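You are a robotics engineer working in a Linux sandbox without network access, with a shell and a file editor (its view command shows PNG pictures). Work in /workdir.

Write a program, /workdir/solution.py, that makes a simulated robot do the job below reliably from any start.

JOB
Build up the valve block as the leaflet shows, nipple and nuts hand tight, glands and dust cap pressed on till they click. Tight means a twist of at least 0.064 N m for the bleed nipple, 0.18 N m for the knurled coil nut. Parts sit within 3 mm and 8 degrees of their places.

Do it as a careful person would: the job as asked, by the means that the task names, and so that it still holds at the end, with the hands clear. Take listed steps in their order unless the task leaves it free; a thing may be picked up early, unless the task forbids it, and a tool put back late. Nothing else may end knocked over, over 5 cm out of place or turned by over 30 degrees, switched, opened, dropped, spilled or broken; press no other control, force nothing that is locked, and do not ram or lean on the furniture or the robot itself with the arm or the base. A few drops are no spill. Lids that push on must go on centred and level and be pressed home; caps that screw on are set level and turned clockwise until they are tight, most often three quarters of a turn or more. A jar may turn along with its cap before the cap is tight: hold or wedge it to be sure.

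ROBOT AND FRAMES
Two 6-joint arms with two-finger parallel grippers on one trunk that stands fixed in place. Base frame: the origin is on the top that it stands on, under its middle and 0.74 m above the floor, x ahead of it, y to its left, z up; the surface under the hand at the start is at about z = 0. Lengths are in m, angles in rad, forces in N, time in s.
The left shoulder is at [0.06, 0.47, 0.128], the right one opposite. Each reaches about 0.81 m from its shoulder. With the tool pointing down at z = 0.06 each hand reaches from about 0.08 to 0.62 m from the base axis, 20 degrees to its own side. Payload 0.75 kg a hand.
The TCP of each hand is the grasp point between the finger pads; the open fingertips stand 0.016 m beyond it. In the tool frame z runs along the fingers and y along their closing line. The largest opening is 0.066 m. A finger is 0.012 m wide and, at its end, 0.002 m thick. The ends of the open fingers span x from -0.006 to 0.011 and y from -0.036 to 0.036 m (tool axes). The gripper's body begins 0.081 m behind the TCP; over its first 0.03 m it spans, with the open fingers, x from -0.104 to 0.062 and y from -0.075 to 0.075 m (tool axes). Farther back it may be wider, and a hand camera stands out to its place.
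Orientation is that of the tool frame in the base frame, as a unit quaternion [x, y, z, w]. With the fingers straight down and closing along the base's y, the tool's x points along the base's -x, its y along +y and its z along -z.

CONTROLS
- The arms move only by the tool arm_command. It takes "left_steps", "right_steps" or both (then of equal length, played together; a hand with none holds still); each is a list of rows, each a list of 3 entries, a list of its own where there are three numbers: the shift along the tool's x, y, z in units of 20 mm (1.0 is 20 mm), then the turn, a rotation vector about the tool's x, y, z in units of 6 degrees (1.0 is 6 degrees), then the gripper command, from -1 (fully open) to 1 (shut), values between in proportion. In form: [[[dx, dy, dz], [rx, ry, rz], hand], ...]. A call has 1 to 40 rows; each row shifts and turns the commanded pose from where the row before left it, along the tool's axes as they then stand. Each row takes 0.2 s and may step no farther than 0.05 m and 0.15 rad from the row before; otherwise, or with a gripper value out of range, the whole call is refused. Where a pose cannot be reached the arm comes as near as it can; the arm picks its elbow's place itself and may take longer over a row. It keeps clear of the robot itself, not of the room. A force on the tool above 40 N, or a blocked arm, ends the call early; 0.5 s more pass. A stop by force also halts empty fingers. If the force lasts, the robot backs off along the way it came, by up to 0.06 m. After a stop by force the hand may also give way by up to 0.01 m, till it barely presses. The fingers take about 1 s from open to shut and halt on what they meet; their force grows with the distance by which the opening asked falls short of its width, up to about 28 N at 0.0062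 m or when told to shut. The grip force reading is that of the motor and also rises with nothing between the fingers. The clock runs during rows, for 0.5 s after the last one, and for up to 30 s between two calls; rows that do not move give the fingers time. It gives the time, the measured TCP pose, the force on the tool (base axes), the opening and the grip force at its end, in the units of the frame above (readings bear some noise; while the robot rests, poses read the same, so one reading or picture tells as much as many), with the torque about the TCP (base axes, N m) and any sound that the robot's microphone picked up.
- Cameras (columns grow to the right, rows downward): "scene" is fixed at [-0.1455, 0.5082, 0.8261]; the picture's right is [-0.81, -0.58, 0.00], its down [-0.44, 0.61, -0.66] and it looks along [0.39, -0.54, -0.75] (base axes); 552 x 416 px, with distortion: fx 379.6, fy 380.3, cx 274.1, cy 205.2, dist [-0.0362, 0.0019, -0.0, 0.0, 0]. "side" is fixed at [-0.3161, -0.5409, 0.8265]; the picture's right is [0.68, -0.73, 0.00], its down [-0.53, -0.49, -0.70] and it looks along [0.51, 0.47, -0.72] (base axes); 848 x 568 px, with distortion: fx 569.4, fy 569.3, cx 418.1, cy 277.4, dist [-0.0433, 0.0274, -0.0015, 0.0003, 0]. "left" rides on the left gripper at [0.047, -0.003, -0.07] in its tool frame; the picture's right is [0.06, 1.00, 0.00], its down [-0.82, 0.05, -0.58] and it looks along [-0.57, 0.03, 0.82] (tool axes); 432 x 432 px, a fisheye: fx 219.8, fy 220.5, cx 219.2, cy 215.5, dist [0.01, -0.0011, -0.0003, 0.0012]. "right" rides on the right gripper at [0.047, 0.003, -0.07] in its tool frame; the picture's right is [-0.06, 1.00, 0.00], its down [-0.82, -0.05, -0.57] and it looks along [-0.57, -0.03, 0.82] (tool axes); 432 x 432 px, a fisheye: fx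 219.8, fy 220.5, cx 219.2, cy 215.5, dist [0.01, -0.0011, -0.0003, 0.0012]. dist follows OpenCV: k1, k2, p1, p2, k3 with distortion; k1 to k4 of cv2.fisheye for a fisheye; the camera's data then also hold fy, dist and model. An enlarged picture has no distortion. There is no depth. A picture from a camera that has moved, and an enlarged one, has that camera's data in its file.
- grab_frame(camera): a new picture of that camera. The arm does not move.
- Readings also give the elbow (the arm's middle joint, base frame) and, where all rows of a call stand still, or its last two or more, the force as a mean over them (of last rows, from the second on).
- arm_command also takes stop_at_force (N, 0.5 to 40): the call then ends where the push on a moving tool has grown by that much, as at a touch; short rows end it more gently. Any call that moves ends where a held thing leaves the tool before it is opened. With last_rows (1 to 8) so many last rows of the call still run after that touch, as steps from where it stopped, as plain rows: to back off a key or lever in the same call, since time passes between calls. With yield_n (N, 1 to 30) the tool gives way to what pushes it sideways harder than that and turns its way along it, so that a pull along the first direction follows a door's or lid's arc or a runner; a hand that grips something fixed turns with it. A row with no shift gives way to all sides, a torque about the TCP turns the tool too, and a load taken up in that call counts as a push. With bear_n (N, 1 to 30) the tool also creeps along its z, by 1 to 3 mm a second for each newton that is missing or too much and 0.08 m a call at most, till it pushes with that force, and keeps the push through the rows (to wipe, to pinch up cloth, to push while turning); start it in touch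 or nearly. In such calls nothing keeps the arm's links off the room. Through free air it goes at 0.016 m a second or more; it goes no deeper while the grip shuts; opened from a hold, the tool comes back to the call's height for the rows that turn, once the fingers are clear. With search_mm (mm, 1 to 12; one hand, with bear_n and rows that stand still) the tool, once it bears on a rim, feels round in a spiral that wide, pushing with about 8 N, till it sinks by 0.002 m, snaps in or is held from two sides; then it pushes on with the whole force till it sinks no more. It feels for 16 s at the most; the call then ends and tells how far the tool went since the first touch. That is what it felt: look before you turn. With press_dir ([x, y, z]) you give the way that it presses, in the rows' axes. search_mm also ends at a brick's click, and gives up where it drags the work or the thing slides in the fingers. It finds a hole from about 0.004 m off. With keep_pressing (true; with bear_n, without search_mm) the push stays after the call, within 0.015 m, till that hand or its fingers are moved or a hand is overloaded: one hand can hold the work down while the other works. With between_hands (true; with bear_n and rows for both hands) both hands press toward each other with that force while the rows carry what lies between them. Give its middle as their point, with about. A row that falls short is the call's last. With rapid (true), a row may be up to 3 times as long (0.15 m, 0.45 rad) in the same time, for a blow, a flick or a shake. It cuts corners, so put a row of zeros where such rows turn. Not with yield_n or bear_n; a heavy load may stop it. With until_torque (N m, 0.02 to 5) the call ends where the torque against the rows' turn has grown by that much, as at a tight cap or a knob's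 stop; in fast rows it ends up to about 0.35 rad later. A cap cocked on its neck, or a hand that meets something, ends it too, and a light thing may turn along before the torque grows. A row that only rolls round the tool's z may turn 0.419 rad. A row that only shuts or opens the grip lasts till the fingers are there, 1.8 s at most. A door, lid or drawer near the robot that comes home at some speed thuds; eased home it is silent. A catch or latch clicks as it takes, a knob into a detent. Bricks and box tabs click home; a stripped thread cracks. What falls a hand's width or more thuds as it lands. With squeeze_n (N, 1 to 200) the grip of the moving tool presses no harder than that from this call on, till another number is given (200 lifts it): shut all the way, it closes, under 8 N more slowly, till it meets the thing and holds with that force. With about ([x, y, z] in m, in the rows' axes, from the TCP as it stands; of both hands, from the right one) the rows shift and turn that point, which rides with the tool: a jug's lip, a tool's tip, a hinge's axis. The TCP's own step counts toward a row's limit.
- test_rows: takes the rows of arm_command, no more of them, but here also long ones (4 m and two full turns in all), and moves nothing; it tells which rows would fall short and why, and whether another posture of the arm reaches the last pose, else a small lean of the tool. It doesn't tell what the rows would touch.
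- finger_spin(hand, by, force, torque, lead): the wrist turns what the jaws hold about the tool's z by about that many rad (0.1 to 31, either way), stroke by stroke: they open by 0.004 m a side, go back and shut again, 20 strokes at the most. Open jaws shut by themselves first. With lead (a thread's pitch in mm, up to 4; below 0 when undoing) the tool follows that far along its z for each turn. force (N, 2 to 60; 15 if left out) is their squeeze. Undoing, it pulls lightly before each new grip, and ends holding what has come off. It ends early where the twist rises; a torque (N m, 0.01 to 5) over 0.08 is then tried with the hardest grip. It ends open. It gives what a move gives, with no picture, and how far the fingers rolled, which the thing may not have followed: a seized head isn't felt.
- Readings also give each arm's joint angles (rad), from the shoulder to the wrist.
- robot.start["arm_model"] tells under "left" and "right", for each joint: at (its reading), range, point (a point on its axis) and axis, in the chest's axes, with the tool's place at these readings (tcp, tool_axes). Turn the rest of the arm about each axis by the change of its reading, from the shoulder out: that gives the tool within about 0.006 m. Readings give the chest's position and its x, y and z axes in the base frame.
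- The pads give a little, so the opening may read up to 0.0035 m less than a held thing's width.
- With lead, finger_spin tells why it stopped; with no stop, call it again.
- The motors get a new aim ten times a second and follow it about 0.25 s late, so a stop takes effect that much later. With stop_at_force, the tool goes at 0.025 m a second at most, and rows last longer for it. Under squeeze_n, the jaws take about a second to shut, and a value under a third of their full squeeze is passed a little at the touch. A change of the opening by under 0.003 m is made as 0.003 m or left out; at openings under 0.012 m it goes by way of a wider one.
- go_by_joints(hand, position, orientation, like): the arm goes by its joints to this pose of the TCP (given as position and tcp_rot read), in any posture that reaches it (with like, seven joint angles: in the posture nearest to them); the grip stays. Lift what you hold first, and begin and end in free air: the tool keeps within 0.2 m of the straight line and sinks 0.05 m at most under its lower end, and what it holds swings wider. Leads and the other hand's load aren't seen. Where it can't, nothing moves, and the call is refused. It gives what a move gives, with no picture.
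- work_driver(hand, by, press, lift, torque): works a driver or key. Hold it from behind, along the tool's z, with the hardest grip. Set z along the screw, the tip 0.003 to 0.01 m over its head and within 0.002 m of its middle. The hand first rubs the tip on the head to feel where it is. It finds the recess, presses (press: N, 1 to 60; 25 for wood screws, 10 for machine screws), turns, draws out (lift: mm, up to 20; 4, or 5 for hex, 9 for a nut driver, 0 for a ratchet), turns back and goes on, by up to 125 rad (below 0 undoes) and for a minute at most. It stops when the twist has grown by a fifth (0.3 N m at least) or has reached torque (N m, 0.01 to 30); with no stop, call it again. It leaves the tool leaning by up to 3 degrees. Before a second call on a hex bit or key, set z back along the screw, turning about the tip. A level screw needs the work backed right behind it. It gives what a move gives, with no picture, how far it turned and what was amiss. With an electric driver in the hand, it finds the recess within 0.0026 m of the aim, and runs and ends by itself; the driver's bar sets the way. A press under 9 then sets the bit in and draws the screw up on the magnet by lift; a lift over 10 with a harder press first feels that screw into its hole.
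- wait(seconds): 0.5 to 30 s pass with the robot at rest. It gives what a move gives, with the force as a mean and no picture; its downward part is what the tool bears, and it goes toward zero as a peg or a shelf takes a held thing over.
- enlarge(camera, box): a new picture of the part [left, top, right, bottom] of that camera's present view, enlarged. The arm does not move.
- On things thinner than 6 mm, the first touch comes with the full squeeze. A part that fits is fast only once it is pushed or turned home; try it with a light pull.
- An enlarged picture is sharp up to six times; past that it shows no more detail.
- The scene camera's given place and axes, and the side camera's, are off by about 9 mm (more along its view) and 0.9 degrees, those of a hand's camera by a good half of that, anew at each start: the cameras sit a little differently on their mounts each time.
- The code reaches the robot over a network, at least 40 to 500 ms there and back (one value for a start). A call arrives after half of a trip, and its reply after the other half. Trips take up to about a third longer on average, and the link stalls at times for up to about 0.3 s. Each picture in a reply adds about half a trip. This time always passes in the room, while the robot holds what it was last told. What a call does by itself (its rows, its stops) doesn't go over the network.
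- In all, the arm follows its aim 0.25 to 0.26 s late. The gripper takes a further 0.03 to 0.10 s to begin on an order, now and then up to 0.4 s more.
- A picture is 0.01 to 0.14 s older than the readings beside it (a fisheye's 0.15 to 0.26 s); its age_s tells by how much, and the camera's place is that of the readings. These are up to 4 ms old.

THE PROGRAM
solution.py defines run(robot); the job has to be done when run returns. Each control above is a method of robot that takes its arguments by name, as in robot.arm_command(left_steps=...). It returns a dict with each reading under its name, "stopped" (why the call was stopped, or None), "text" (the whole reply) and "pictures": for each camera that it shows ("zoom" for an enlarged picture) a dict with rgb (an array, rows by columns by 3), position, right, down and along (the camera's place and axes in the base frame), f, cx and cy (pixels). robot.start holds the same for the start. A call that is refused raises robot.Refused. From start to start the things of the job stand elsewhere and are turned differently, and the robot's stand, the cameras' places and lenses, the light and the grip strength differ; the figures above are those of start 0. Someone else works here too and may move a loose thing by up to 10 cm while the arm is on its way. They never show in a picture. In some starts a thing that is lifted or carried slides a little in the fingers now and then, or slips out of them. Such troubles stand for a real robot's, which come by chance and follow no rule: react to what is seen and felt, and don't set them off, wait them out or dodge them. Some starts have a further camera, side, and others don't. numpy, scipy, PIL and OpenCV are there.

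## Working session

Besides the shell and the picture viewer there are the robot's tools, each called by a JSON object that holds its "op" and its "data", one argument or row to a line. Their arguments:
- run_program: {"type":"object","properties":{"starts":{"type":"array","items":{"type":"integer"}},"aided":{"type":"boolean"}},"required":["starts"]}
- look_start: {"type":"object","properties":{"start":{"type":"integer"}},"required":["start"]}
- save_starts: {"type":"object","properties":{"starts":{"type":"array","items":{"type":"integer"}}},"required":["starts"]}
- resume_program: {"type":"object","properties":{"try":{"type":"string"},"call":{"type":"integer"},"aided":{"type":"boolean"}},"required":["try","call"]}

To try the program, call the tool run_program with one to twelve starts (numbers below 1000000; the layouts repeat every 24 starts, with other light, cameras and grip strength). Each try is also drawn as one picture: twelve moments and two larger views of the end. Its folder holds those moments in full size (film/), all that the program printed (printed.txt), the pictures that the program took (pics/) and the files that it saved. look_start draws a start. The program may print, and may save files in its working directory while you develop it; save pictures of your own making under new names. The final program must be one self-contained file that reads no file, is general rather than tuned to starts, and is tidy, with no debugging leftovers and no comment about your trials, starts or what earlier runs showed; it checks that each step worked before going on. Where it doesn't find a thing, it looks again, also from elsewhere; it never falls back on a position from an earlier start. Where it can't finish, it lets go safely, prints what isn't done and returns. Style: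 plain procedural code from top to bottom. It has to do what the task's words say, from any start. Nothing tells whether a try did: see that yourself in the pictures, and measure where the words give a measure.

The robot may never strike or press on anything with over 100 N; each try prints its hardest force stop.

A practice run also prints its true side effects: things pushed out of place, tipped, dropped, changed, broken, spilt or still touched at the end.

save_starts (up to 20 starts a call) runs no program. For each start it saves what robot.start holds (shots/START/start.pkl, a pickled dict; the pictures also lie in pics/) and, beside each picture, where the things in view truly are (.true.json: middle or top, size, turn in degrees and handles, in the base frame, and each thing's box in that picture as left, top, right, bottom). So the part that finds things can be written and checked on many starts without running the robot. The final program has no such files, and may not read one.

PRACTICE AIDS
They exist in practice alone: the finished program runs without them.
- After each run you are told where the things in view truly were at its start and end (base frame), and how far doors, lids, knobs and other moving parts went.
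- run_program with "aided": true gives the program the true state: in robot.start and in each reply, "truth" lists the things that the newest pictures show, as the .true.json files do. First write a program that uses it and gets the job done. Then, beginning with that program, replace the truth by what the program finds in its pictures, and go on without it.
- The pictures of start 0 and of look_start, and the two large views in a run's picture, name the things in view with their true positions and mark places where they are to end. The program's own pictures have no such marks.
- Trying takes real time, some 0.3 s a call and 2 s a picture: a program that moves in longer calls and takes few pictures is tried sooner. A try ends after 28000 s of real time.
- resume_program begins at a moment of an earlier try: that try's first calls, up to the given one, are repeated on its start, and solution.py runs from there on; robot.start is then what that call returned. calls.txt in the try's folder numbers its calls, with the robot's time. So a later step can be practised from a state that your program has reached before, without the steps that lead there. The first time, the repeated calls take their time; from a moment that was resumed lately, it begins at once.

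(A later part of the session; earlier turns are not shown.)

```bash
cd /workdir; cat src/e_block.py src/f_parts.py
```

```text
# ---------------------------------------------------------------- the block and the calibration

FREE = (0.1, 0.1, 0.1, 1, 1, 1)
LEVEL = [(1, 0, 0), (0, 1, 0)]


def search_block(picture):
    """Looks for the block anywhere in the picture. Gives its pose in the camera's frame and the agreement."""
    step, corner, size, rim = 0.002, (-0.05, -0.25), 250, 60
    view = top_view(picture, picture['soft'], BLOCK_TOP, corner, (size, size), step)
    maps = [np.pad(m, rim) for m in edge_maps(view, 12.0, 4)]
    points, directions = block_model(np.array([0, 0, 1.0]))
    flat = points[:, 2] < BLOCK_TOP + MM
    guesses = []
    for yaw in np.radians(np.arange(0, 360, 4)):
        cells = np.round((points[flat] @ rot_z(yaw).T)[:, :2] / step).astype(int) + rim
        bins = direction_bins(directions[flat] @ rot_z(yaw + np.pi / 2).T)
        match = sum(maps[k][v:v + size, u:u + size] for (u, v), k in zip(cells, bins))
        v, u = np.unravel_index(match.argmax(), match.shape)
        guesses.append((match.max(), upright([corner[0] + u * step, corner[1] + v * step, 0], yaw)))
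    guesses.sort(key=lambda guess: -guess[0])
    fits = [fit(picture, inverse(picture['pose']) @ pose, block_model, FREE, (12, 10, 8, 6, 4, 3, 2, 2))
            for _, pose in guesses[:8]]
    return max(fits, key=lambda result: result[1])


def calibrate():
    """Finds the block's pose, the joints' offsets and the cameras' seats that explain all views of the block."""
    doubt = np.r_[1, 1, 10, ([0.03, 0.01, 0.01, 0.06, 0.03, 0.04] + [0.006] * 3 + [0.008] * 3) * 2]
    middle = upright([0, 0, 0.06])

    def misfit(values):
        WORLD['block'] = upright([values[0], values[1], 0], values[2])
        ARM['left']['error'], ARM['right']['error'] = values[3:15], values[15:]
        gaps = [pose_gap(true_tool(hand, q) @ true_mount(hand) @ seen @ middle, WORLD['block'] @ middle)
                for hand, q, seen in WORLD['views']]
        gaps = np.array(gaps) / ([0.0003] * 3 + [0.0025] * 3)
        return np.r_[values / doubt, gaps.ravel()]

    values = np.r_[WORLD['block'][:2, 3], yaw_of(WORLD['block']), ARM['left']['error'], ARM['right']['error']]
    for _ in range(3):
        now = misfit(values)
        jacobian = np.array([misfit(values + change) - now for change in np.eye(27) * 1e-6]).T / 1e-6
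        values = values - np.linalg.lstsq(jacobian, now, rcond=None)[0]
    return np.abs(misfit(values)[27:]).reshape(-1, 6).max(axis=1)


def view_block(robot, hand, anywhere):
    """Photographs the block and calibrates anew. Tells whether the block was seen."""
    if anywhere:
        picture = photograph(robot, hand, [65, 0, 365, 300])
        seen, share = search_block(picture)
    else:
        corners = [(x * BLOCK_HALF[0], y * BLOCK_HALF[1], BLOCK_TOP) for x in (-1, 1) for y in (-1, 1)]
        picture = photograph_around(robot, hand, apply(WORLD['block'], corners), 0.015)
        seen = slid(picture, inverse(picture['pose']) @ WORLD['block'], block_model, 50, LEVEL)
        seen, share = fit(picture, seen, block_model, FREE, (10, 8, 6, 4, 3, 2, 2))
    if share < 0.65:
        return False
    if not WORLD['views']:
        WORLD['block'] = picture['pose'] @ seen
    WORLD['views'].append((hand, picture['q'], seen))
    misfits = calibrate()
    if misfits.max() > 6 and len(misfits) > 2:
        del WORLD['views'][misfits.argmax()]
        calibrate()
    return True


def calibrate_hand(robot, hand):
    make_way(robot, hand)
    side = ARM[hand]['side']
    for x, y in ((0.2, 0.05), (0.25, 0.08), (0.17, 0.1), (0.3, 0.1), (0.22, 0.15)):
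        travel(robot, hand, frame(tool_axes(0), [x, y * side, 0.23]))
        if view_block(robot, hand, True):
            break
    else:
        raise Trouble('the valve block was not found')
    middle = apply(WORLD['block'], [0, 0, 0.06])
    heading = bearing(hand, middle)
    things, points = standing_things(), hand_points(FULLY_OPEN)
    for roll, inward, sideways in ((2.4, 0.15, 0), (1.6, 0.55, 0), (0.8, 0.25, 0.4), (0, 0.05, 0), (-0.5, 0.5, 0),
                                   (-1.2, 0.2, -0.3), (-2.3, 0.2, 0.1), (-1.5, 0.45, 0.3), (0.3, 0.3, -0.3)):
        lean = rot(rot_z(heading) @ [sideways * -side, -inward, 0])
        for outward in np.arange(0, 0.08, 0.01):
            axes = lean @ tool_axes(heading + roll * side)
            pose = within_reach(hand, frame(axes, middle + axes @ [-0.02, 0, -0.115] + [outward, 0, outward / 3]))
            if clearance(apply(pose, points), things) > 0.025:
                travel(robot, hand, pose)
                view_block(robot, hand, False)
                break
    if sum(view[0] == hand for view in WORLD['views']) < 5:
        raise Trouble('the %s camera could not be calibrated on the block' % hand)


# ---------------------------------------------------------------- finding the parts

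STANDING = (0.02, 0.02, 0.0007, 0.003, 0.003, 0.15)
RACK_TOP = 0.0305
TABLE = (np.array([-0.13, -0.48]), (400, 640))      # the corner and the size in cells of the area that is searched
CELL = 0.0015

# The face that shows from above: its inner and outer radius and its height in mm, its colour and
# the least match that counts. The parts that are easiest to tell come first.
FACES = {'gland': (6.4, 18.5, 17, 'red', 0.55), 'seal': (9.2, 13.5, 5, 'green', 0.5),
         'coil': (9, 18.3, 40, 'black', 0.5), 'cap': (0, 6.8, 13, 'orange', 0.4),
         'nut': (0, 12.3, 22, 'brass', 0.72), 'piston': (6, 14.3, 18, 'brass', 0.5),
         'plunger': (0, 4.6, 46, 'steel', 0.5), 'nipple': (3.5, 7.2, 21, 'brass', 0.3)}


def extent(kind, pose):
    radius, height = np.max(KINDS[kind]['outline'], axis=0) * MM
    radius = 0.03 if kind == 'coil' else radius
    return apply(pose, np.vstack([circle(0, 0, z, radius, 12)[0] for z in (0, height)]))


def edge_match(picture, pose, edges):
    """Gives how clearly the picture shows these edges of a thing at this pose in the camera's frame."""
    pixels, normals = edge_normals(picture, pose, *edges)
    there = unhidden(picture, pixels)
    maps = edges_of(picture)
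    return sum(maps[k][v, u] for (u, v), k in zip(np.round(pixels[there]).astype(int), direction_bins(normals[there])))


def best_turn(picture, kind, seen):
    """Turns a nipple or a coil about its axis to where its hexagon, or its connector and label, match best."""
    def match(pose):
        eye = inverse(pose)[:3, 3]
        edges = edge_match(picture, pose, visible(key_edges(kind, eye), eye, posts_of(kind)))
        if kind == 'nipple':
            return edges
        wall = np.vstack([circle(0, 0, z, 0.019, 72)[0] for z in (0.006, 0.013, 0.02)])
        wall = wall[(wall[:, :2] @ eye[:2] > 0.019 * 0.028)]
        label = wall[wall[:, 1] < -0.019 * np.cos(LABEL)]
        yellow = share_of(picture, 'yellow', apply(picture['pose'] @ pose, label))
        grey = share_of(picture, 'grey', apply(picture['pose'] @ pose, circle(0, 0.024, 0.036, 0.003, 8)[0]))
        return edges / 24 * (0.4 + 0.6 * grey) + 2 * (yellow - 0.3) * len(label) / (len(wall) + 20)
    turns = np.radians(np.arange(-30, 30, 2) if kind == 'nipple' else np.arange(0, 360, 1.5))
    return max((seen @ upright([0, 0, 0], turn) for turn in turns), key=match)


def measure(picture, kind, foot, yaw, reach):
    """Fits a standing part near foot. Gives its pose and the share of its edges that agree."""
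    sunk = RACK_TOP - MM - foot[2] if kind in ('plunger', 'nipple') and foot[2] > 0.005 else -1.0
    seen = inverse(picture['pose']) @ upright(foot, yaw)
    seen = slid(picture, seen, part_model(kind, sunk, False), reach, LEVEL)
    seen, share = fit(picture, seen, part_model(kind, sunk, False), STANDING, (5, 3, 2, 2))
    if kind in ('nipple', 'coil'):
        seen = slid(picture, best_turn(picture, kind, seen), part_model(kind, sunk), 12, LEVEL)
        seen, share = fit(picture, seen, part_model(kind, sunk), STANDING, (4, 3, 2, 2))
    return picture['pose'] @ seen, share


def colours_of(picture):
    """Sorts the pixels by the colours that occur on the table."""
    if 'colours' not in picture:
        hue, depth, light = cv2.split(cv2.cvtColor(cv2.GaussianBlur(picture['rgb'], (0, 0), 0.7), cv2.COLOR_RGB2HSV))
        blue = (hue > 95) & (hue < 120) & (depth > 45)
        picture['colours'] = dict(
            blue=blue, red=((hue < 8) | (hue > 172)) & (depth > 70), green=(hue > 50) & (hue < 88) & (depth > 70),
            orange=(hue > 7) & (hue < 16) & (depth > 150), black=(light < 120) & (depth < 60) | (light < 35),
            brass=(hue > 14) & (hue < 40) & (depth > 40) | (light > 235) & (depth < 50),
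            steel=(depth < 50) & (light > 80), grey=depth < 55, yellow=(hue > 17) & (hue < 42) & (depth > 80),
            wood=(hue > 10) & (hue < 24) & (depth > 70))
    return picture['colours']


def face_match(picture, kind, foot_height):
    """Gives for each cell of the table how well the picture shows the top face of such a part there."""
    inner, outer, height = np.array(FACES[kind][:3]) * MM
    where = (foot_height + height, TABLE[0], TABLE[1], CELL)
    layers = np.dstack([colours_of(picture)[FACES[kind][3]], picture['fingers'] == 0]).astype(np.float32)
    colour, seen = cv2.split(top_view(picture, layers, *where))
    view = top_view(picture, picture['soft'], *where)
    slope = (cv2.Sobel(view, cv2.CV_32F, 1, 0) + 1j * cv2.Sobel(view, cv2.CV_32F, 0, 1)) / 8
    edges = (slope ** 2).sum(axis=2) / ((np.abs(slope) ** 2).sum(axis=2) + 60)
    x, y = np.meshgrid(*[np.arange(-15, 16) * CELL] * 2)
    radius, across = np.hypot(x, y), np.exp(2j * np.arctan2(y, x))
    face = (radius >= inner) & (radius <= outer)
    rims = sum(np.exp(-((radius - rim) / CELL) ** 2) for rim in (inner, outer) if rim)
    rims = rims / rims.sum() * across
    roundness = cv2.filter2D(edges.real, -1, rims.real) + cv2.filter2D(edges.imag, -1, rims.imag)
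    seen = cv2.filter2D(seen, -1, face / face.sum()) > 0.95
    return np.where(seen, np.maximum(roundness, 0) * cv2.filter2D(colour, -1, face / face.sum()), -1)


def share_of(picture, colour, points):
    """Gives the share of these points that show in this colour."""
    pixels = project(picture, apply(inverse(picture['pose']), points.reshape(-1, 3)))
    u, v = np.round(pixels[unhidden(picture, pixels)]).astype(int).T
    return colours_of(picture)[colour][v, u].sum() / max(len(u), 1)


def open_table(place):
    """Tells whether a place lies beside the block and the leaflet."""
    local = apply(inverse(WORLD['block']), place)
    x, y, _ = apply(inverse(WORLD['leaflet']), local)
    return (abs(local[0]) > 0.119 or abs(local[1]) > 0.052) and (abs(x) > 0.21 or y < 0)


def find_standing(pictures, kind, count):
    """Adds up to count standing parts of this kind to the loose parts, the best matches first."""
    rest = size_of(kind, 'rest')
    matches = np.array([face_match(picture, kind, rest) for picture in pictures])
    nearby = np.array([cv2.dilate(match, np.ones((3, 3))) for match in matches])
    second, best = np.sort(nearby, axis=0)[-2:]
    both = (2 * best + np.where(second < 0, 0.6 * best, second)) / 3 + 0.1 * matches.max(axis=0)
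    peaks = np.argwhere((both == cv2.dilate(both, np.ones((15, 15)))) & (both > FACES[kind][4]))
    for v, u in sorted(peaks, key=lambda peak: -both[tuple(peak)]):
        foot = np.r_[TABLE[0] + np.array([u, v]) * CELL, rest]
        clearest = [pictures[i] for i in np.argsort(-nearby[:, v, u])[:2]]
        taken = any(np.linalg.norm(foot[:2] - part['foot'][:2]) < 0.02 for part in WORLD['parts'])
        racked = share_of(clearest[0], 'wood', circle(*foot[:2], RACK_TOP, 0.016)[0]) > 0.5
        if count == 0 or taken or not open_table(foot) or kind in ('plunger', 'nipple') and not racked:
            continue
        pose, share = max((measure(picture, kind, foot, 0.0, 4) for picture in clearest), key=lambda result: result[1])
        note('candidate', kind=kind, foot=foot, match=both[v, u], share=share)
        if share > 0.5:
            WORLD['parts'].append(dict(kind=kind, foot=np.r_[pose[:2, 3], rest], yaw=yaw_of(pose)))
            if rest:
                WORLD['racks'].append((*pose[:2, 3], min(RACK_TOP, rest + 0.018), 0.036))
            count -= 1


def find_leaflet(pictures):
    """Finds the leaflet's lower edge: a long strip behind the block in which no picture shows the table."""
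    corner, size, step = np.array([-0.35, -0.6]), (250, 300), 0.004
    layers = [np.dstack([p['fingers'] == 0, colours_of(p)['blue'] & (p['fingers'] == 0)]) for p in pictures]
    seen, bare = cv2.split(np.max([top_view(picture, layer.astype(np.float32), 0, corner, size, step)
                                   for picture, layer in zip(pictures, layers)], axis=0))
    cells = np.stack(np.meshgrid(np.arange(size[0]), np.arange(size[1]), 0), axis=-1)[:, :, 0] * step + [*corner, 0]
    x, y, _ = np.moveaxis(apply(inverse(WORLD['block']), cells), -1, 0)
    behind = (abs(x) < 0.2) & (y > 0.1) & (y < 0.35)
    guesses = []
    for yaw in yaw_of(WORLD['block']) + np.radians(np.arange(-36, 37, 2)):
        x, y, _ = np.moveaxis((cells[:121, :121] - cells[60, 60]) @ rot_z(yaw), -1, 0)
        paper = (abs(x) < 0.21) & (y > 0) & (y < 0.03)
        rim = (abs(x) < 0.23) & (y > -0.02) & (y < 0.03) & ~paper
        match = cv2.filter2D(seen - 2 * bare, -1, paper / paper.sum() - rim / rim.sum()) * behind
        guesses.append((match.max(), upright(cells[np.unravel_index(match.argmax(), match.shape)], yaw)))
    match, pose = max(guesses, key=lambda guess: guess[0])
    note('leaflet', match=match, pose=inverse(WORLD['block']) @ pose)
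    if match > 1:
        WORLD['leaflet'] = inverse(WORLD['block']) @ pose


def survey_pictures(robot, hand):
    """Photographs the table on this hand's side from six places."""
    make_way(robot, hand)
    side, middle = ARM[hand]['side'], WORLD['block'][0, 3]
    pictures = []
    for y, x in ((0.12, 0.14), (0.12, 0), (0.13, -0.13), (0.27, -0.13), (0.3, -0.03), (0.29, 0.14)):
        spot = [middle + x, y * side]
        travel(robot, hand, viewpoint(hand, spot, 0.31, 0.03, 0.0), opening=FULLY_OPEN)
        pictures.append(photograph(robot, hand, [100, 0, 340, 240]))
        note('survey', picture=pictures[-1], hand=hand)
    return pictures


def find_all(pictures):
    find_leaflet(pictures)
    WORLD['parts'] = []
    for kind in FACES:
        done = sum(fitted == kind for fitted, _ in WORLD['fitted'])
        find_standing(pictures, kind, len(KINDS[kind]['places']) - done)


def survey(robot):
    """Looks over the whole table with both hands and notes anew what stands on it."""
    hands = sorted(HANDS, key=lambda hand: hand != WORLD['busy'])
    find_all([picture for hand in hands for picture in survey_pictures(robot, hand)])
    note('found', parts=[dict(p) for p in WORLD['parts']])
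```

```bash
cd /workdir; cat src/g_handle.py
```

```text
# ---------------------------------------------------------------- taking a part

SPARE = 0.012       # how much wider than a part the jaws open
LEANS = (0, 0.12, -0.12, 0.25, -0.25, 0.38, -0.38)
FIRST_TURN = 1.3    # how far a threaded part is turned before it is first let go


def size_of(kind, name):
    return KINDS[kind][name] * MM


def height_of(kind):
    return KINDS[kind]['outline'][-1][1] * MM


def grasp_pose(kind, foot, yaw, lean):
    axes = tool_axes(yaw, lean)
    return frame(axes, foot + [0, 0, size_of(kind, 'tips') + 0.004 * abs(lean)] - axes @ PAD)


def spot_of(place, height):
    return apply(WORLD['block'], [*place, height])


def hover_height(kind):
    """Gives the height at which a part waits over its place, clear of a plunger in the tube."""
    return size_of(kind, 'mouth') + (0.016 if kind in ('seal', 'coil', 'nut') else 0.009)


def grasp_yaws(part):
    if part['kind'] == 'nipple':
        return part['yaw'] + np.pi / 2 + np.arange(6) * np.pi / 3
    if part['kind'] == 'coil':
        return part['yaw'] + np.radians([s * 90 + d for s in (-1, 1) for d in range(-30, 31, 10)])
    return np.radians(np.arange(0, 360, 15))


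def choices_for(part, place, hand, lean):
    """Gives the ways in which a hand can take a part and fit it at this lean, each with its cost."""
    kind = part['kind']
    points = hand_points(size_of(kind, 'width') + SPARE)
    around_part, around_place = standing_things([part.get('place')], part), standing_things([place], part)
    raised = part['foot'][2] > 0.005
    if raised:
        around_part = around_part[around_part[:, 2] > RACK_TOP]
    hover, seat = spot_of(place, hover_height(kind)), spot_of(place, size_of(kind, 'seat'))

    def cost(low, high, yaw, things):
        pose = grasp_pose(kind, low, yaw, lean)
        if min(reach_left(hand, pose), reach_left(hand, grasp_pose(kind, high, yaw, lean))) < 0:
            return np.inf
        room = clearance(apply(pose, points), things, 'place' in part or low is seat)
        return discomfort(room) + 0.05 * abs(roll_of(hand, pose))

    def cost_of_fitting(yaw):
        if kind not in THREADS:
            return cost(seat, hover, yaw, around_place)
        if wrap(yaw - bearing(hand, seat)) - FIRST_TURN < -np.pi:
            return np.inf
        return max(cost(seat, hover, yaw - turn, around_place) for turn in np.linspace(0, FIRST_TURN, 4))

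    taking = [(cost(part['foot'], part['foot'] + [0, 0, 0.04], yaw, around_part), yaw) for yaw in grasp_yaws(part)]
    taking = [choice for choice in taking if choice[0] < np.inf]
    if kind == 'coil':
        turn = yaw_of(WORLD['block']) - part['yaw']
        pairs = [(a, (cost_of_fitting(a[1] + turn), a[1] + turn)) for a in taking]
    else:
        fitting = [(cost_of_fitting(yaw), yaw) for yaw in np.radians(np.arange(0, 360, 15)) if taking]
        pairs = [(a, b) for a in taking for b in fitting]
    return [dict(part=part, hand=hand, lean=lean, take=take, put=put,
                 cost=4 * abs(lean) + cost_a + cost_b + 0.5 * (WORLD['busy'] != hand)
                 + 0.05 * abs(wrap(take - bearing(hand, part['foot'])) - wrap(put - bearing(hand, seat))))
            for (cost_a, take), (cost_b, put) in pairs if cost_b < np.inf]


def plan(robot, parts, place, hands=HANDS):
    """Chooses a part, the hand, its lean and its yaws for taking and for fitting, and clears that hand's way."""
    choices = [how for part in parts for hand in hands for lean in LEANS for how in choices_for(part, place, hand, lean)]
    choices.sort(key=lambda how: how['cost'])
    for hand in dict.fromkeys(how['hand'] for how in choices):
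        make_way(robot, hand)
        tested = {}
        for how in choices:
            if how['hand'] != hand or len(tested) > 150:
                continue
            kind = how['part']['kind']
            for foot, yaw in ((how['part']['foot'], how['take']), (spot_of(place, size_of(kind, 'seat')), how['put'])):
                key = (*foot, yaw, how['lean'])
                if key not in tested:
                    tested[key] = allowed(robot, hand, grasp_pose(kind, foot, yaw, how['lean']))
                if not tested[key]:
                    break
            else:
                note('plan', kind=kind, **{k: v for k, v in how.items() if k != 'part'})
                return how
    raise Trouble('it is out of reach')


def look_at_part(robot, hand, part, yaw):
    """Measures a part where it stands."""
    kind = part['kind']
    travel(robot, hand, viewpoint(hand, part['foot'], 0.213 + max(0, part['foot'][2] - 0.04), 0.03, yaw),
           opening=size_of(kind, 'width') + SPARE)
    picture = photograph_around(robot, hand, extent(kind, upright(part['foot'])), 0.016)
    pose, share = measure(picture, kind, part['foot'], part['yaw'], 90)
    note('look', kind=kind, pose=pose, share=share, picture=picture, foot=part['foot'])
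    if share < 0.2:
        raise Trouble('it is not where it was')
    part['foot'], part['yaw'] = np.r_[pose[:2, 3], part['foot'][2]], yaw_of(pose)


def reach_down(robot, hand, kind, grasp, depth, point=PAD):
    """Brings the open fingers down round a part from depth above the grasp."""
    above = within_reach(hand, shifted(grasp, [0, 0, depth + 0.008]))
    travel(robot, hand, above, opening=size_of(kind, 'width') + SPARE)
    settle(robot, hand, joints_for(hand, above), point, 0.0015, 0.002, 2)
    go(robot, hand, grasp, 0.005)
    note('down', miss=miss_of(hand, joints_for(hand, grasp), point))
    creep(robot, hand, joints_for(hand, grasp), point, 0.002, 0.0015)
    note('down', miss=miss_of(hand, joints_for(hand, grasp), point))


def shut_on(robot, hand, kind):
    width = set_fingers(robot, hand, 0, squeeze_n=KINDS[kind]['squeeze'])
    if not -0.0065 < width - size_of(kind, 'width') < 0.003:
        raise Trouble('the fingers missed it')


def rise(robot, hand, by, pace=0.006):
    go(robot, hand, within_reach(hand, shifted(true_tool(hand), [0, 0, by])), pace)


def grip(robot, how):
    """Grips a part. Gives its pose in the tool's frame."""
    hand, part = how['hand'], how['part']
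    kind = part['kind']
    reach_down(robot, hand, kind, grasp_pose(kind, part['foot'], how['take'], how['lean']),
               height_of(kind) - size_of(kind, 'tips'))
    shut_on(robot, hand, kind)
    held = inverse(true_tool(hand)) @ upright(part['foot'], part['yaw'])
    held[1, 3] -= apply(held, [0, 0, size_of(kind, 'tips')])[1]
    note('grip', kind=kind, width=ARM[hand]['reply'][hand + '_opening'], held=held)
    return held


def let_go(robot, hand, kind):
    ease(robot, hand)
    set_fingers(robot, hand, size_of(kind, 'width') + SPARE)
    rise(robot, hand, height_of(kind) - size_of(kind, 'tips') + 0.01)


def put_back(robot, how, held):
    """Sets the held part down where it was taken."""
    hand, part = how['hand'], how['part']
    grasp = grasp_pose(part['kind'], part['foot'], how['take'], how['lean'])
    grasp = shifted(grasp, part['foot'] - (grasp @ held)[:3, 3])
    above = within_reach(hand, shifted(grasp, [0, 0, 0.03 if part['foot'][2] > 0.005 else 0.012]))
    travel(robot, hand, above, size_of(part['kind'], 'tips'))
    settle(robot, hand, joints_for(hand, above), held[:3, 3], 0.001, 0.002, 6)
    go(robot, hand, grasp, 0.004)
    let_go(robot, hand, part['kind'])


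# ---------------------------------------------------------------- fitting a part

def look_at_held(robot, hand, kind, held):
    """Measures the part in the fingers. Gives its pose in the tool's frame."""
    picture = photograph_around(robot, hand, extent(kind, true_tool(hand) @ held), 0.006)
    lens = inverse(true_mount(hand))
    pinch = upright([0, 0, size_of(kind, 'tips')], -yaw_of(np.diag([-1, 1, -1]) @ held[:3, :3]))
    whole = part_model(kind)

    def model(eye):
        points, directions = whole(apply(pinch, eye))
        return apply(inverse(pinch), points), directions @ pinch[:3, :3]

    expected = lens @ held @ pinch
    seen = slid(picture, expected, model, 25, LEVEL)
    seen, share = fit(picture, seen, model, (0.002, 0.001, 0.0005, 0.01, 0.03, 0.03), (6, 4, 3, 2, 2), expected)
    now = inverse(lens) @ seen @ inverse(pinch)
    note('held', kind=kind, before=held, now=now, share=share, picture=picture, pose=true_tool(hand) @ now,
         change=inverse(expected) @ seen, hand=hand, mount=true_mount(hand))
    return now


def picture_of_block(robot, hand, place, more):
    corners = [(place[0] + x, y, BLOCK_TOP) for x in (-0.05, 0.05) for y in (-0.05, 0.05)]
    return photograph_around(robot, hand, np.vstack([apply(WORLD['block'], corners), more]), 0.02)


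def block_in(picture, cover):
    """Gives the block's pose as it shows in this picture, past the thing that the points of cover enclose."""
    picture = dict(picture, fingers=picture['fingers'].copy())
    pixels = project(picture, apply(inverse(picture['pose']), cover))
    cv2.fillConvexPoly(picture['fingers'], cv2.convexHull(pixels.astype(np.int32)), 1)
    seen, share = fit(picture, inverse(picture['pose']) @ WORLD['block'], block_model,
                      (0.001, 0.001, 0.0005, 0.003, 0.003, 0.004), (5, 4, 3, 2, 2))
    note('block', share=share, picture=picture, pose=picture['pose'] @ seen,
         change=inverse(WORLD['block']) @ picture['pose'] @ seen)
    return picture['pose'] @ seen if share > 0.5 else WORLD['block']


def foot_height(hand, held):
    return (true_tool(hand) @ held)[2, 3]


def enter(robot, hand, kind, held, goal):
    """Sets the held part's foot over the pose goal and lowers it by the shoulder alone, so that it keeps its line."""
    arm, foot = ARM[hand], held[:3, 3]
    over = swung_to(hand, joints_for(hand, goal @ inverse(held), arm['q']), foot, hover_height(kind))
    shiver(robot, hand, over, np.ones(6))
    settle(robot, hand, over, foot, 0.0025, 0.003)
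    for allowed_miss, heights in ((0.0004, [0.003]), (0.0006, [-0.004, -0.007, -0.01])):
        take_aim(robot, hand, foot, goal[:3, 3], allowed_miss)
        start, level = arm['q'], foot_height(hand, held)
        rest = arm['aim'].copy()
        rest[1] = start[1] - sag(hand, start)[1] + SLIDING[1]
        for height in goal[2, 3] + np.array(heights):
            if height < level:
                levels = np.linspace(level, height, 2 + int((level - height) / 0.002))[1:]
                play(robot, hand, [rest + swung_to(hand, start, foot, level) - start for level in levels])
                level = height
            note('enter', gap=(true_tool(hand) @ held)[:3, 3] - goal[:3, 3])
            if foot_height(hand, held) < goal[2, 3] - 0.003:
                return True
    return False


def lower(robot, hand, held, goal, height):
    """Moves the held part's foot straight down to this height. Gives how far it stays above it."""
    go(robot, hand, shifted(goal, [0, 0, height - goal[2, 3]]) @ inverse(held), 0.004)
    note('lower', to=height, gap=(true_tool(hand) @ held)[:3, 3] - np.r_[goal[:2, 3], 0])
    return foot_height(hand, held) - height


def slide_home(robot, hand, kind, held, goal):
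    """Lowers a part that has entered its place. Tells whether it got to its seat."""
    seat = size_of(kind, 'seat') + (0.002 if kind in ('plunger', 'seal') + CLICKING else 0)
    start = foot_height(hand, held)
    for height in np.linspace(start, seat, 2 + int(abs(start - seat) / 0.014))[1:]:
        if lower(robot, hand, held, goal, height) > 0.004 and not WORLD['clicked']:
            bear_down(robot, hand, 5)
            if foot_height(hand, held) > height + 0.004:
                return False
    if kind in CLICKING:
        set_fingers(robot, hand, 0, squeeze_n=200)
        for force in (8, 14, 20, 26):
            if not WORLD['clicked']:
                bear_down(robot, hand, force)
        WORLD['fast'] = WORLD['clicked']
    return True


def swing(robot, hand, pose, centre, angle, pitch=0.0, push=0.0):
    """Turns the tool from pose about the upright through centre, following a thread. Gives the last pose."""
    way, q = [], ARM[hand]['q']
    count = int(abs(angle) / 0.13) + 1
    for _ in range(count):
        pose = shifted(turned(pose, centre, angle / count), [0, 0, pitch * MM * angle / count / (2 * np.pi)])
        q = joints_for(hand, pose, q)
        way.append(q)
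    follow(robot, hand, way, push)
    return pose


def start_thread(robot, hand, kind, held, goal):
    """Gives a threaded part its first turn. Tells whether it then holds against a light pull."""
    swing(robot, hand, true_tool(hand), goal[:3, 3], -FIRST_TURN, THREADS[kind]['pitch'], 2)
    low = foot_height(hand, held)
    bear_down(robot, hand, -4)
    note('pull', low=low, z=foot_height(hand, held))
    WORLD['turned'] = FIRST_TURN
    return foot_height(hand, held) < low + 0.003


def put_in(robot, how, place, held):
    """Carries the held part over its place and sets it in, with a few tries."""
    hand, kind = how['hand'], how['part']['kind']
    hover = grasp_pose(kind, spot_of(place, hover_height(kind)), how['put'], how['lean'])
    travel(robot, hand, hover, size_of(kind, 'tips'))
    for aside in ((0, 0), (0, 0), (0.8, 0), (-0.8, 0), (0, 0.8), (0, -0.8)):
        held = look_at_held(robot, hand, kind, held)
        block = block_in(picture_of_block(robot, hand, place, spot_of(place, 0)), extent(kind, true_tool(hand) @ held))
        mouth = apply(block, [*(place + np.array(aside) * MM), size_of(kind, 'mouth')])
        goal = upright(mouth, yaw_of(block) if kind == 'coil' else yaw_of(hover @ held))
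        WORLD['clicked'] = False
        entered = enter(robot, hand, kind, held, goal)
        if start_thread(robot, hand, kind, held, goal) if kind in THREADS else (
                entered and slide_home(robot, hand, kind, held, goal)):
            let_go(robot, hand, kind)
            return
        go(robot, hand, shifted(true_tool(hand), [0, 0, hover_height(kind) - foot_height(hand, held)]), 0.005)
        go(robot, hand, hover, 0.005)
    put_back(robot, how, held)
    raise Trouble('it would not go in')


def fetch(robot, kind, place):
    """Takes a loose part of this kind and puts it in its place."""
    loose = [part for part in WORLD['parts'] if part['kind'] == kind]
    if not loose:
        raise Trouble('none was found')
    how = plan(robot, loose, place)
    look_at_part(robot, how['hand'], how['part'], how['take'])
    how = plan(robot, [how['part']], place, [how['hand']])
    held = grip(robot, how)
    WORLD['parts'] = [other for other in WORLD['parts'] if other is not how['part']]
    rise(robot, how['hand'], 0.03)
    put_in(robot, how, place, held)


def seat_again(robot, kind, place, seen):
    """Grips a part that is in its place but not home, turns it true and presses it down."""
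    part = dict(kind=kind, foot=seen[:3, 3], yaw=yaw_of(seen), place=place)
    how = plan(robot, [part], place)
    hand, held = how['hand'], grip(robot, how)
    if kind == 'coil':
        turn = wrap(how['put'] - bearing(hand, part['foot'])) - wrap(how['take'] - bearing(hand, part['foot']))
        swing(robot, hand, true_tool(hand), part['foot'], turn)
    WORLD['clicked'] = False
    slide_home(robot, hand, kind, held, upright(part['foot'], yaw_of(WORLD['block']) if kind == 'coil' else part['yaw']))
    bear_down(robot, hand, 10)
    let_go(robot, hand, kind)


# ---------------------------------------------------------------- screwing

AXLE = np.array([0.002, 0, PAD[2]])     # where a screw's axis lies between the fingertips
SPARE_TURNING = 0.008


def screwing_pose(hand, kind, centre, roll):
    axes = tool_axes(bearing(hand, centre) + roll)
    return frame(axes, np.r_[centre[:2], THREADS[kind]['tips'] * MM] - axes @ AXLE)


def free_arc(hand, kind, place):
    """Gives the longest range of rolls in which the hand can turn round a threaded part."""
    things, points = standing_things([place]), hand_points(size_of(kind, 'width') + SPARE_TURNING)
    best, first = (0, 0), None
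    for roll in np.arange(-2.6, 2.61, 0.1):
        pose = screwing_pose(hand, kind, spot_of(place, 0), roll)
        if reach_left(hand, shifted(pose, [0, 0, 0.02])) < 0 or clearance(apply(pose, points), things, True) < 0.002:
            first = None
            continue
        first = roll if first is None else first
        best = max(best, (first, roll), key=lambda arc: arc[1] - arc[0])
    return best


def screwing_hand(kind, place):
    def liking(hand):
        low, high = free_arc(hand, kind, place)
        return high - low + (hand == WORLD['busy'])
    return max(HANDS, key=liking)


def tighten(robot, hand, kind, place, seen):
    """Screws a started part down, stroke by stroke, till the wrist feels that it is tight."""
    arm, thread, centre = ARM[hand], THREADS[kind], seen[:3, 3]
    low, high = free_arc(hand, kind, place)
    roll = high - (high + bearing(hand, centre) - yaw_of(seen) - np.pi / 2) % thread['flats']
    note('arc', low=low, high=high, roll=roll)
    reach_down(robot, hand, kind, screwing_pose(hand, kind, centre, roll),
               centre[2] + height_of(kind) - thread['tips'] * MM, AXLE)
    running, hits = [0.04], 0
    for _ in range(60):
        shut_on(robot, hand, kind)
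        pose = true_tool(hand)
        while roll > low + 0.01 and hits < 3:
            step = min(roll - low, 0.05 if hits else np.clip(thread['turn'] - WORLD['turned'], 0.125, 2.1))
            pose = swing(robot, hand, pose, centre, -step, thread['pitch'])
            roll, WORLD['turned'] = roll - step, WORLD['turned'] + step
            running.append(arm['reply'][hand + '_wrist_torque'][2])
            hits = hits + 1 if running[-1] - np.median(running) > thread['twist'] else 0
            note('twist', turned=WORLD['turned'], twist=running[-1], z=apply(true_tool(hand), AXLE)[2])
        ease(robot, hand)
        set_fingers(robot, hand, size_of(kind, 'width') + SPARE_TURNING)
        if hits >= 3 or WORLD['turned'] > thread['turn'] + 16:
            break
        back = (high - roll) // thread['flats'] * thread['flats']
        pose = swing(robot, hand, screwing_pose(hand, kind, centre, roll), centre, back)
        creep(robot, hand, joints_for(hand, pose, arm['q']), AXLE, 0.002, 0.002)
        roll += back
    rise(robot, hand, 0.025)
    WORLD['fast'] = hits >= 3
```

```bash
cd /workdir; cat src/h_check.py dev/wrap.py dev/exp6.py dev/show.py dev/stat.py dev/embed.py
```

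```text
# ---------------------------------------------------------------- checking a place

def face_points(kind):
    inner, outer, height = np.array(FACES[kind][:3]) * MM
    return np.vstack([circle(0, 0, height, inner + share * (outer - inner), 20)[0] for share in (0.35, 0.55, 0.75)])


def measure_in_place(picture, block, kind, place):
    """Looks for a part on the axis of its place. Gives its pose in the block's frame, or None."""
    lens = inverse(picture['pose']) @ block
    rim = {'piston': BLOCK_TOP, 'gland': BLOCK_TOP, 'nipple': BLOCK_TOP, 'plunger': TUBE_TOP}.get(kind, 0)

    def match(height):
        pose = lens @ upright([*place, height])
        edges = part_model(kind, rim - height, False)(inverse(pose)[:3, 3])
        colour = share_of(picture, FACES[kind][3], apply(block, face_points(kind) + [*place, height]))
        return edge_match(picture, pose, edges) / len(edges[0]) * (0.5 + colour)

    height = max(np.arange(KINDS[kind]['seat'] - 3, KINDS[kind]['mouth'] + 2, 0.7) * MM, key=match)
    seen = lens @ upright([*place, height])
    if kind in ('nipple', 'coil'):
        seen = best_turn(picture, kind, seen)
    seen, share = fit(picture, seen, part_model(kind, rim - height), (0.0002, 0.0002, 0.003, 0.002, 0.002, 0.15),
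                      (5, 3, 2, 2))
    colour = share_of(picture, FACES[kind][3], apply(picture['pose'] @ seen, face_points(kind)))
    note('seen', kind=kind, place=place, share=share, colour=colour, match=match(height), local=inverse(lens) @ seen)
    return inverse(lens) @ seen if colour > 0.5 and match(height) > 0.4 else None


def inspect(robot, hand, kind, place):
    """Looks at a place on the block. Gives the block's pose and that of the part in it, if there is one."""
    make_way(robot, hand)
    foot = spot_of(place, size_of(kind, 'seat'))
    travel(robot, hand, viewpoint(hand, foot, max(0.213, foot[2] + height_of(kind) + 0.11), 0.07), opening=FULLY_OPEN)
    cover = extent(kind, upright(foot))
    picture = picture_of_block(robot, hand, place, cover)
    block = block_in(picture, cover)
    note('after', kind=kind, place=place, picture=picture, block=block)
    return block, measure_in_place(picture, block, kind, place)


def is_home(kind, seen, slack):
    square = kind != 'coil' or abs(yaw_of(seen)) < np.radians(4.5)
    fast = WORLD['fast'] or kind not in (*THREADS, *CLICKING)
    return square and fast and seen[2, 3] < size_of(kind, 'seat') + slack


# ---------------------------------------------------------------- the job

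def come_free(robot):
    """Opens the working hand and lifts it."""
    hand = WORLD['busy']
    ease(robot, hand)
    set_fingers(robot, hand, ARM[hand]['reply'][hand + '_opening'] + SPARE)
    rise(robot, hand, 0.03)


def assemble(robot, kind, place):
    """Fits a part, looks whether it is home and goes on from what is seen till it is."""
    seen, slack, WORLD['fast'] = None, 0.0035, False
    for _ in range(7):
        try:
            if seen is None:
                WORLD['fast'], WORLD['turned'] = False, 0.0
                fetch(robot, kind, place)
            elif kind in THREADS:
                tighten(robot, WORLD['busy'], kind, place, block @ seen)
                slack = 0.005
            else:
                seat_again(robot, kind, place, block @ seen)
                slack = 0.005
        except Trouble as trouble:
            print('%s: %s' % (kind, trouble))
            note('trouble', kind=kind, why=str(trouble)); checkpoint('trouble')
            come_free(robot)
        hand = screwing_hand(kind, place) if kind in THREADS and not WORLD['fast'] else WORLD['busy']
        block, seen = inspect(robot, hand, kind, place)
        if seen is None:
            survey(robot)
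            if not any(part['kind'] == kind for part in WORLD['parts']):
                break
        elif is_home(kind, seen, slack):
            WORLD['fitted'].append((kind, place))
            checkpoint(kind)
            return
    raise Trouble('the %s could not be fitted' % kind)
import pickle, time, traceback
np.set_printoptions(precision=2, suppress=True, linewidth=200)
LOG = []
def slim(p): return {k: v for k, v in p.items() if k not in ('soft', 'edges', 'fingers', 'colours')}
def note(what, **k):
    if 'picture' in k: k['picture'] = slim(k['picture'])
    LOG.append(dict(what=what, call=CALLS[0], fitted=list(WORLD.get('fitted', [])), **k))
CALLS = [0]
class Spy:
    def __init__(s, r): s.r = r; s.start = r.start; s.Refused = r.Refused
    def __getattr__(s, name):
        def f(**k):
            try: out = getattr(s.r, name)(**k)
            except s.Refused as e:
                LOG.append(dict(what='refused', name=name, args=k, text=str(e), call=CALLS[0])); raise
            CALLS[0] += 1
            LOG.append(dict(what='call', name=name, call=CALLS[0], args={a: (len(b) if a.endswith('steps') else b) for a, b in k.items()}, out=out,
                            aim={h: ARM[h]['aim'] for h in ARM}))
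            return out
        return f
def checkpoint(tag):
    LOG.append(dict(what='state', tag=tag, call=CALLS[0], state=pickle.dumps(({h: {k: v for k, v in a.items() if k != 'lens'} for h, a in ARM.items()}, WORLD))))
def dump(robot):
    pickle.dump(dict(log=LOG, start=robot.start), open('log.pkl', 'wb'))
def restore(robot):
    import base64, zlib
    S=pickle.loads(zlib.decompress(base64.b85decode(STATES)))
    def gap(s):
        if 'left_joint angles' in robot.start: return sum(np.abs(np.array(robot.start[h+'_joint angles'])[JOINTS]-s[0][h]['q']).sum() for h in HANDS)
        C=camera_pose(robot.start['pictures']['zoom']); ARM.update(s[0])
        return min(np.abs(forward(h,s[0][h]['q'])[0]@s[0][h]['mount']-C).sum() for h in HANDS)
    A,W,X=min(S,key=gap); ARM.update(A); WORLD.update(W)
    for h in HANDS: ARM[h]['lens']['rgb']=np.zeros((432,432,3),np.uint8)
    return X
def truth_near(reply,place,name):
    c=[t for t in reply.get('truth') or [] if name in t['name'] and np.hypot(t['centre'][0]-place[0],t['centre'][1]-place[1])<.02]
    return c[0] if c else None
def run(robot):
    robot=Spy(robot); learn_arms(robot.start); WORLD.update(parts=[],racks=[],fitted=[],views=[],clicked=False,leaflet=upright([0,.13,0]))
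    try:
        for hand in HANDS: fix_aim(robot,hand)
        WORLD['busy']='right'
        for hand in HANDS: calibrate_hand(robot,hand)
        survey(robot); checkpoint('survey')
        if len(WORLD['parts'])!=18: print(len(WORLD['parts']),'parts')
        failed=[]
        for kind in KINDS:
            for place in KINDS[kind]['places']:
                if place in failed and kind in('cap','gland','nut'): continue
                try: assemble(robot,kind,place)
                except Trouble as e: print(CALLS[0],e); failed.append(place); checkpoint('failed')
        for place in TUBES: inspect(robot,WORLD['busy'],'coil',place)
        park(robot,WORLD['busy'])
    except Exception: print(traceback.format_exc()[-500:])
    finally: dump(robot)
import pickle,sys,re,glob
for f in sorted(glob.glob('/workdir/src/*.py')): exec(open(f).read())
np.set_printoptions(precision=1,suppress=True,linewidth=220)
def load(run):
    D=pickle.load(open(f'/workdir/runs/{run}/log.pkl','rb')); learn_arms(D['start']); return D
NAMES={'piston':'piston','piston gland':'gland','bleed nipple':'nipple','dust cap':'cap','valve plunger':'plunger','coil seal':'seal','solenoid coil':'coil','knurled coil nut':'nut'}
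def note(*a,**k): pass
def state_at(D,call):
    l=[l for l in D['log'] if l['what']=='state' and l['call']>=call]; l=l[0] if l else [l for l in D['log'] if l['what']=='state'][-1]
    A,W=pickle.loads(l['state']); WORLD.clear(); WORLD.update(W)
    for h in A: ARM[h].update(A[h])
def full(D,l):
    """a logged picture with its layers"""
    p=dict(l['picture']); c=[c for c in D['log'] if c['what']=='call' and c['call']<=l['call']]
    hand=[x for x in c if x['name']=='enlarge'][-1]['args']['camera']; gap=[x for x in c if hand+'_opening' in x['out']][-1]['out'][hand+'_opening']
    p['soft']=cv2.GaussianBlur(np.sqrt(p['rgb'].astype(np.float32))*16,(0,0),0.9); p['fingers']=np.zeros(p['rgb'].shape[:2],np.uint8)
    for side in (1,-1):
        px=np.clip(project(p,apply(inverse(true_mount(hand)),finger_outline(gap)*[1,side,1])),-9000,9000); cv2.fillConvexPoly(p['fingers'],cv2.convexHull(px.astype(np.int32)),1)
    return p
def truths(D,a,b):
    T=[]
    for l in D['log'][::-1]:
        if l['what']=='call' and a<=l['call']<=b:
            for t in l['out'].get('truth') or []:
                if t['name'] in NAMES and all(np.linalg.norm(np.array(t['centre'])-u['centre'])>.004 for u in T): T.append(dict(t,kind=NAMES[t['name']]))
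    return T
def extra(t):
    keep=[l for l in t.split('\n') if l and not re.match(r'(clock|left_|right_|chest|left joints allow|right joints allow)',l)]
    return ' | '.join(keep)
def show(run,verbose=False,a=0,b=9999):
    D=load(run); last=None
    for l in D['log']:
        w=l['what']
        if w=='call' and l['name'] not in('enlarge','test_rows'):
            o=l['out']; h=l['args'].get('hand') or [k for k in l['args'] if k.endswith('steps')][0][:-6] if l['name']!='wait' else 'left'; last=(o,h)
        if not a<=l['call']<=b: continue
        if w=='call':
            if l['name'] in('enlarge','test_rows'): continue
            x=extra(o['text'])
            if verbose: print(l['call'],'%.0f'%o['clock'],l['name'][:3],list(l['args'].values()) if l['name']=='arm_command' else '',np.array(o[h+'_position'])*1000,np.array(o[h+'_force']),'%.2f'%o[h+'_wrist_torque'][2],'%.1f %.0f'%(o[h+'_opening']*1000,o[h+'_finger_force']),x)
            elif x: print(l['call'],l['name'],x)
        elif w in('survey','state','shiver','found','after') or w=='twist' and not verbose: 
            if w=='state': print(l['call'],'---',l['tag'])
        else:
            s=[]
            for k,v in l.items():
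                if k in('what','call','fitted','picture','sunk','before','now','foot','mount','hand') or k=='pose' and w!='look' and w!='check': continue
                if isinstance(v,np.ndarray) and v.shape==(4,4): v=np.r_[v[:3,3]*1000,np.degrees(rotvec(v[:3,:3]))] if k!='held' else v[:3,3]*1000
                elif isinstance(v,np.ndarray): v=v*1000
                elif isinstance(v,float): v='%.1f'%(v*1000) if k in('width','to','z','low') else '%.2f'%v
                s.append('%s=%s'%(k,v))
            if w in('lower','bear','enter') and last: s.append('F=%s'%np.array(last[0][last[1]+'_force']))
            print(l['call'],w,*s)
if __name__=='__main__':
    a=sys.argv[1:]; show(a[0],len(a)>1 and a[1]=='v',*map(int,a[2:]))
from show import *
def lines(run):
    D=pickle.load(open(f'/workdir/runs/{run}/log.pkl','rb')); line=''; out=[]; tw=None
    for l in D['log']:
        w=l['what']
        if w=='plan': plan='%s l%+.2f c%.1f '%(l['hand'][0],l['lean'],l['cost'])
        elif w=='look': line+='[%d %s look%.2f d%.0f '%(l['call'],l['kind'],l['share'],np.linalg.norm(l['pose'][:2,3]-l['foot'][:2])*1000)
        elif w=='down': dn=l['miss']*1000
        elif w=='grip': line+=plan+'dn%.0f/%+.0f w%.0f '%(np.hypot(*dn[:2]),dn[2],l['width']*1000)
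        elif w=='held': c=l['change']; line+='| h%.2f(%.0f,%.0f,%.0f) '%(l['share'],c[0,3]*1000,c[2,3]*1000,np.degrees(rotvec(c[:3,:3]))[1])
        elif w=='aim' and l['tries']>7: line+='a! '
        elif w=='enter': g=l['gap']*1000; line+='e%.1f/%+.0f '%(np.hypot(*g[:2]),g[2]) if g[2]<1.5 else ''
        elif w=='pull': line+='pull%+.1f '%((l['z']-l['low'])*1000)
        elif w=='twist': tw=l
        elif w=='trouble': line+='TROUBLE@%d %s '%(l['call'],re.sub(r'stopped in row|\(.*?\)','',l['why'])[:32])
        elif w=='seen':
            if tw: line+='turned %.1f tw %.2f '%(tw['turned'],tw['twist']); tw=None
            line+='SEEN(m%.2f c%.1f dz%+.0f%s) '%(l['match'],l['colour'],l['local'][2,3]*1000-KINDS[l['kind']]['seat'],' y%+.0f'%np.degrees(yaw_of(l['local'])) if l['kind']=='coil' else '')
        elif w=='found': line+='SURVEY%d '%len(l['parts'])
        elif w=='call' and 'heard' in l['out']['text']: line+=re.search(r'heard: (.*)',l['out']['text']).group(1)+' '
        elif w=='state' and l['tag']!='trouble': out.append('%4d %s %s'%(l['call'],l['tag'],line)); line=''
    return out+[line]
if __name__=='__main__':
    pat=sys.argv[1]
    for r in sys.argv[2:]:
        for x in lines(r):
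            if re.search(pat,x): print(r[9:],x)
"""append checkpoints to solution.py: embed.py run:call ..."""
import pickle,sys,base64,zlib
S=[]
for a in sys.argv[1:]:
    run,call=a.split(':'); D=pickle.load(open(f'/workdir/runs/{run}/log.pkl','rb'))
    l=[l for l in D['log'] if l['what']=='state' and l['call']==int(call)][-1]
    A,W=pickle.loads(l['state'])
    for h in A:
        if 'lens' not in A[h]: A[h]['lens']={k:v for k,v in D['start']['pictures'][h].items() if k!='rgb'}
        A[h]['lens'].pop('rgb',None)
        A[h]['reply']={k:v for k,v in A[h]['reply'].items() if k not in('pictures','truth')}; A[h]['sounds']=''
    S.append((A,W,l.get('extra')))
open('/workdir/solution.py','a').write('\nSTATES=%r\n'%base64.b85encode(zlib.compress(pickle.dumps(S))))
```

```bash
cd /workdir/dev; python3 stat.py 'TROUBLE|failed' 015_start{3,4,5} | cut -c1-900
```

```text
3  194 gland [133 gland look0.09 d1 TROUBLE@133 it is not where it was SEEN(m0.23 c0.0 dz+8) SURVEY16 [168 gland look0.33 d2 r l+0.00 c0.5 dn1/-1 w37 | h0.66(-0,1,-0) e0.7/-2 e0.9/-6 snap SEEN(m1.46 c1.0 dz+0) 
3 1121 failed [467 seal look0.41 d2 l l-0.12 c1.2 dn1/-1 w27 | h0.36(1,0,-1) e0.5/-2 | h0.27(1,0,-1) e0.8/+1 e0.5/-2 e0.9/-2 | h0.28(-0,0,-0) e0.6/-1 e0.4/-3 | h0.20(2,0,0) e0.3/+1 e0.4/-4 | h0.18(1,-0,0) e1.1/+1 | h0.16(1,0,-1) e0.5/+1 e0.6/+1 TROUBLE@553 it would not go in SEEN(m0.07 c0.0 dz+43) SURVEY9 [588 seal look0.44 d1 l l-0.12 c1.2 dn0/-1 w26 | h0.17(1,0,-2) e1.4/-2 e0.7/-3 e0.6/-4 | h0.11(1,0,0) e1.2/-2 e1.2/-5 | h0.10(1,0,-1) e1.4/-2 e0.9/-3 | h0.07(1,0,-1) e0.8/-3 TROUBLE@652  5 : the held thing left the too SEEN(m0.07 c0.0 dz+42) SURVEY8 [689 seal look0.62 d1 l l-0.12 c1.2 dn1/+0 w27 | h0.44(2,0,-1) e1.3/-1 e0.4/-2 e0.1/-2 | h0.40(-0,0,-0) e0.8/-0 e0.4/-2 | h0.26(1,0,-0) e0.0/-1 e0.5/-4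 | h0.23(3,-0,-0) e1.4/+0 | h0.23(0,-0,-0) | h0.21(1,0,-0) TROUBLE@783 it would not go in SEEN(m0.07 c0.0 dz+49) SURVEY8 [818 seal look0.37 d2 l l-0.12 c1.2 dn1/-1 w26 | h0.16(1,-0,1) e0.0/-0 
3 1151 failed TROUBLE@1121 none was found SEEN(m0.09 c0.0 dz-2) SURVEY6 
3 1181 failed TROUBLE@1151 none was found SEEN(m0.10 c0.0 dz+44) SURVEY6 
4  758 seal [444 seal look0.82 d2 r l+0.00 c0.7 dn0/+1 w27 | h0.62(1,0,0) e0.4/-0 e0.4/-1 e0.3/-2 | h0.30(0,0,-2) e0.4/+0 e0.5/-2 e0.4/-3 | h0.26(-0,0,-1) e0.7/-3 e0.7/-3 | h0.23(0,0,-1) e0.3/-3 | h0.35(-0,0,-2) e0.8/-2 e0.6/-5 | h0.35(0,-0,-1) e0.4/-3 e0.5/-3 TROUBLE@529 it would not go in SEEN(m0.07 c0.0 dz+14) SURVEY9 [564 seal look0.82 d2 r l+0.00 c0.7 dn0/+0 w27 | h0.45(1,0,-0) e0.0/-2 e0.5/-5 | h0.24(2,0,-1) e0.4/-1 e0.4/-2 e1.0/-4 | h0.18(1,0,0) e1.1/-1 e1.1/-1 e1.1/-3 | h0.20(-0,0,-1) e0.6/-2 e0.3/-3 e0.1/-4 | h0.17(0,0,-1) e0.6/-2 e0.8/-3 | h0.19(-0,0,0) e1.8/-2 e1.7/-3 e1.9/-4 TROUBLE@664 it would not go in SEEN(m0.08 c0.0 dz+49) SURVEY9 [699 seal look0.86 d1 r l+0.00 c0.7 dn1/+1 w27 | h0.57(1,0,-0) e0.8/+0 e0.9/-2 | h0.58(-0,0,-0) e0.3/+1 e0.1/-2 e0.4/-3 | h0.61(-0,0,-1) e0.3/-0 e0.6/-2 | h0.43(0,0,-1) e0.6/-1 e0.6/-1 e0.3/-5 SEEN(m0.88 c0.7 dz-0) 
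5 1451 failed [456 seal look0.08 d1 TROUBLE@456 it is not where it was SEEN(m0.09 c0.0 dz+44) SURVEY9 [491 seal look0.42 d1 TROUBLE@642 it is out of reach SEEN(m0.09 c0.0 dz+44) SURVEY9 [677 seal look0.38 d1 TROUBLE@828 it is out of reach SEEN(m0.08 c0.0 dz+13) SURVEY9 [863 seal look0.61 d2 TROUBLE@1014 it is out of reach SEEN(m0.08 c0.0 dz+43) SURVEY9 [1049 seal look0.49 d1 TROUBLE@1200 it is out of reach SEEN(m0.09 c0.0 dz+43) SURVEY9 [1235 seal look0.51 d1 TROUBLE@1386 it is out of reach SEEN(m0.08 c0.0 dz+45) SURVEY9 [1421 seal look0.11 d1 TROUBLE@1421 it is not where it was SEEN(m0.09 c0.0 dz+14) SURVEY9 
5 1774 seal [1456 seal look0.42 d3 l l+0.00 c0.9 dn2/-1 w27 | h0.47(3,1,-2) e1.1/-2 e0.8/-3 | h0.40(0,-0,0) e0.9/-1 e0.9/-2 e1.6/-3 | h0.22(1,-0,0) e1.5/+1 e0.3/-4 | h0.20(0,-0,-0) e0.6/+1 e1.8/-4 | h0.14(3,0,1) e0.7/+1 e0.6/-7 | h0.10(-3,-0,-0) TROUBLE@1556  9 : the force on the tool passe SEEN(m0.08 c0.0 dz+52) SURVEY8 [1593 seal look0.15 d1 TROUBLE@1593 it is not where it was SEEN(m0.10 c0.0 dz+43) SURVEY8 [1628 seal look0.12 d2 TROUBLE@1628 it is not where it was SEEN(m0.09 c0.0 dz+44) SURVEY8 [1663 seal look0.61 d1 l l+0.12 c1.5 dn1/+1 w27 | h0.27(2,-0,-0) e0.5/-1 e0.2/-3 | h0.25(-0,0,-1) e0.6/-2 e0.3/-2 | h0.22(-0,-0,0) e1.1/-1 e0.9/-4 SEEN(m0.84 c0.7 dz+0) 
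```

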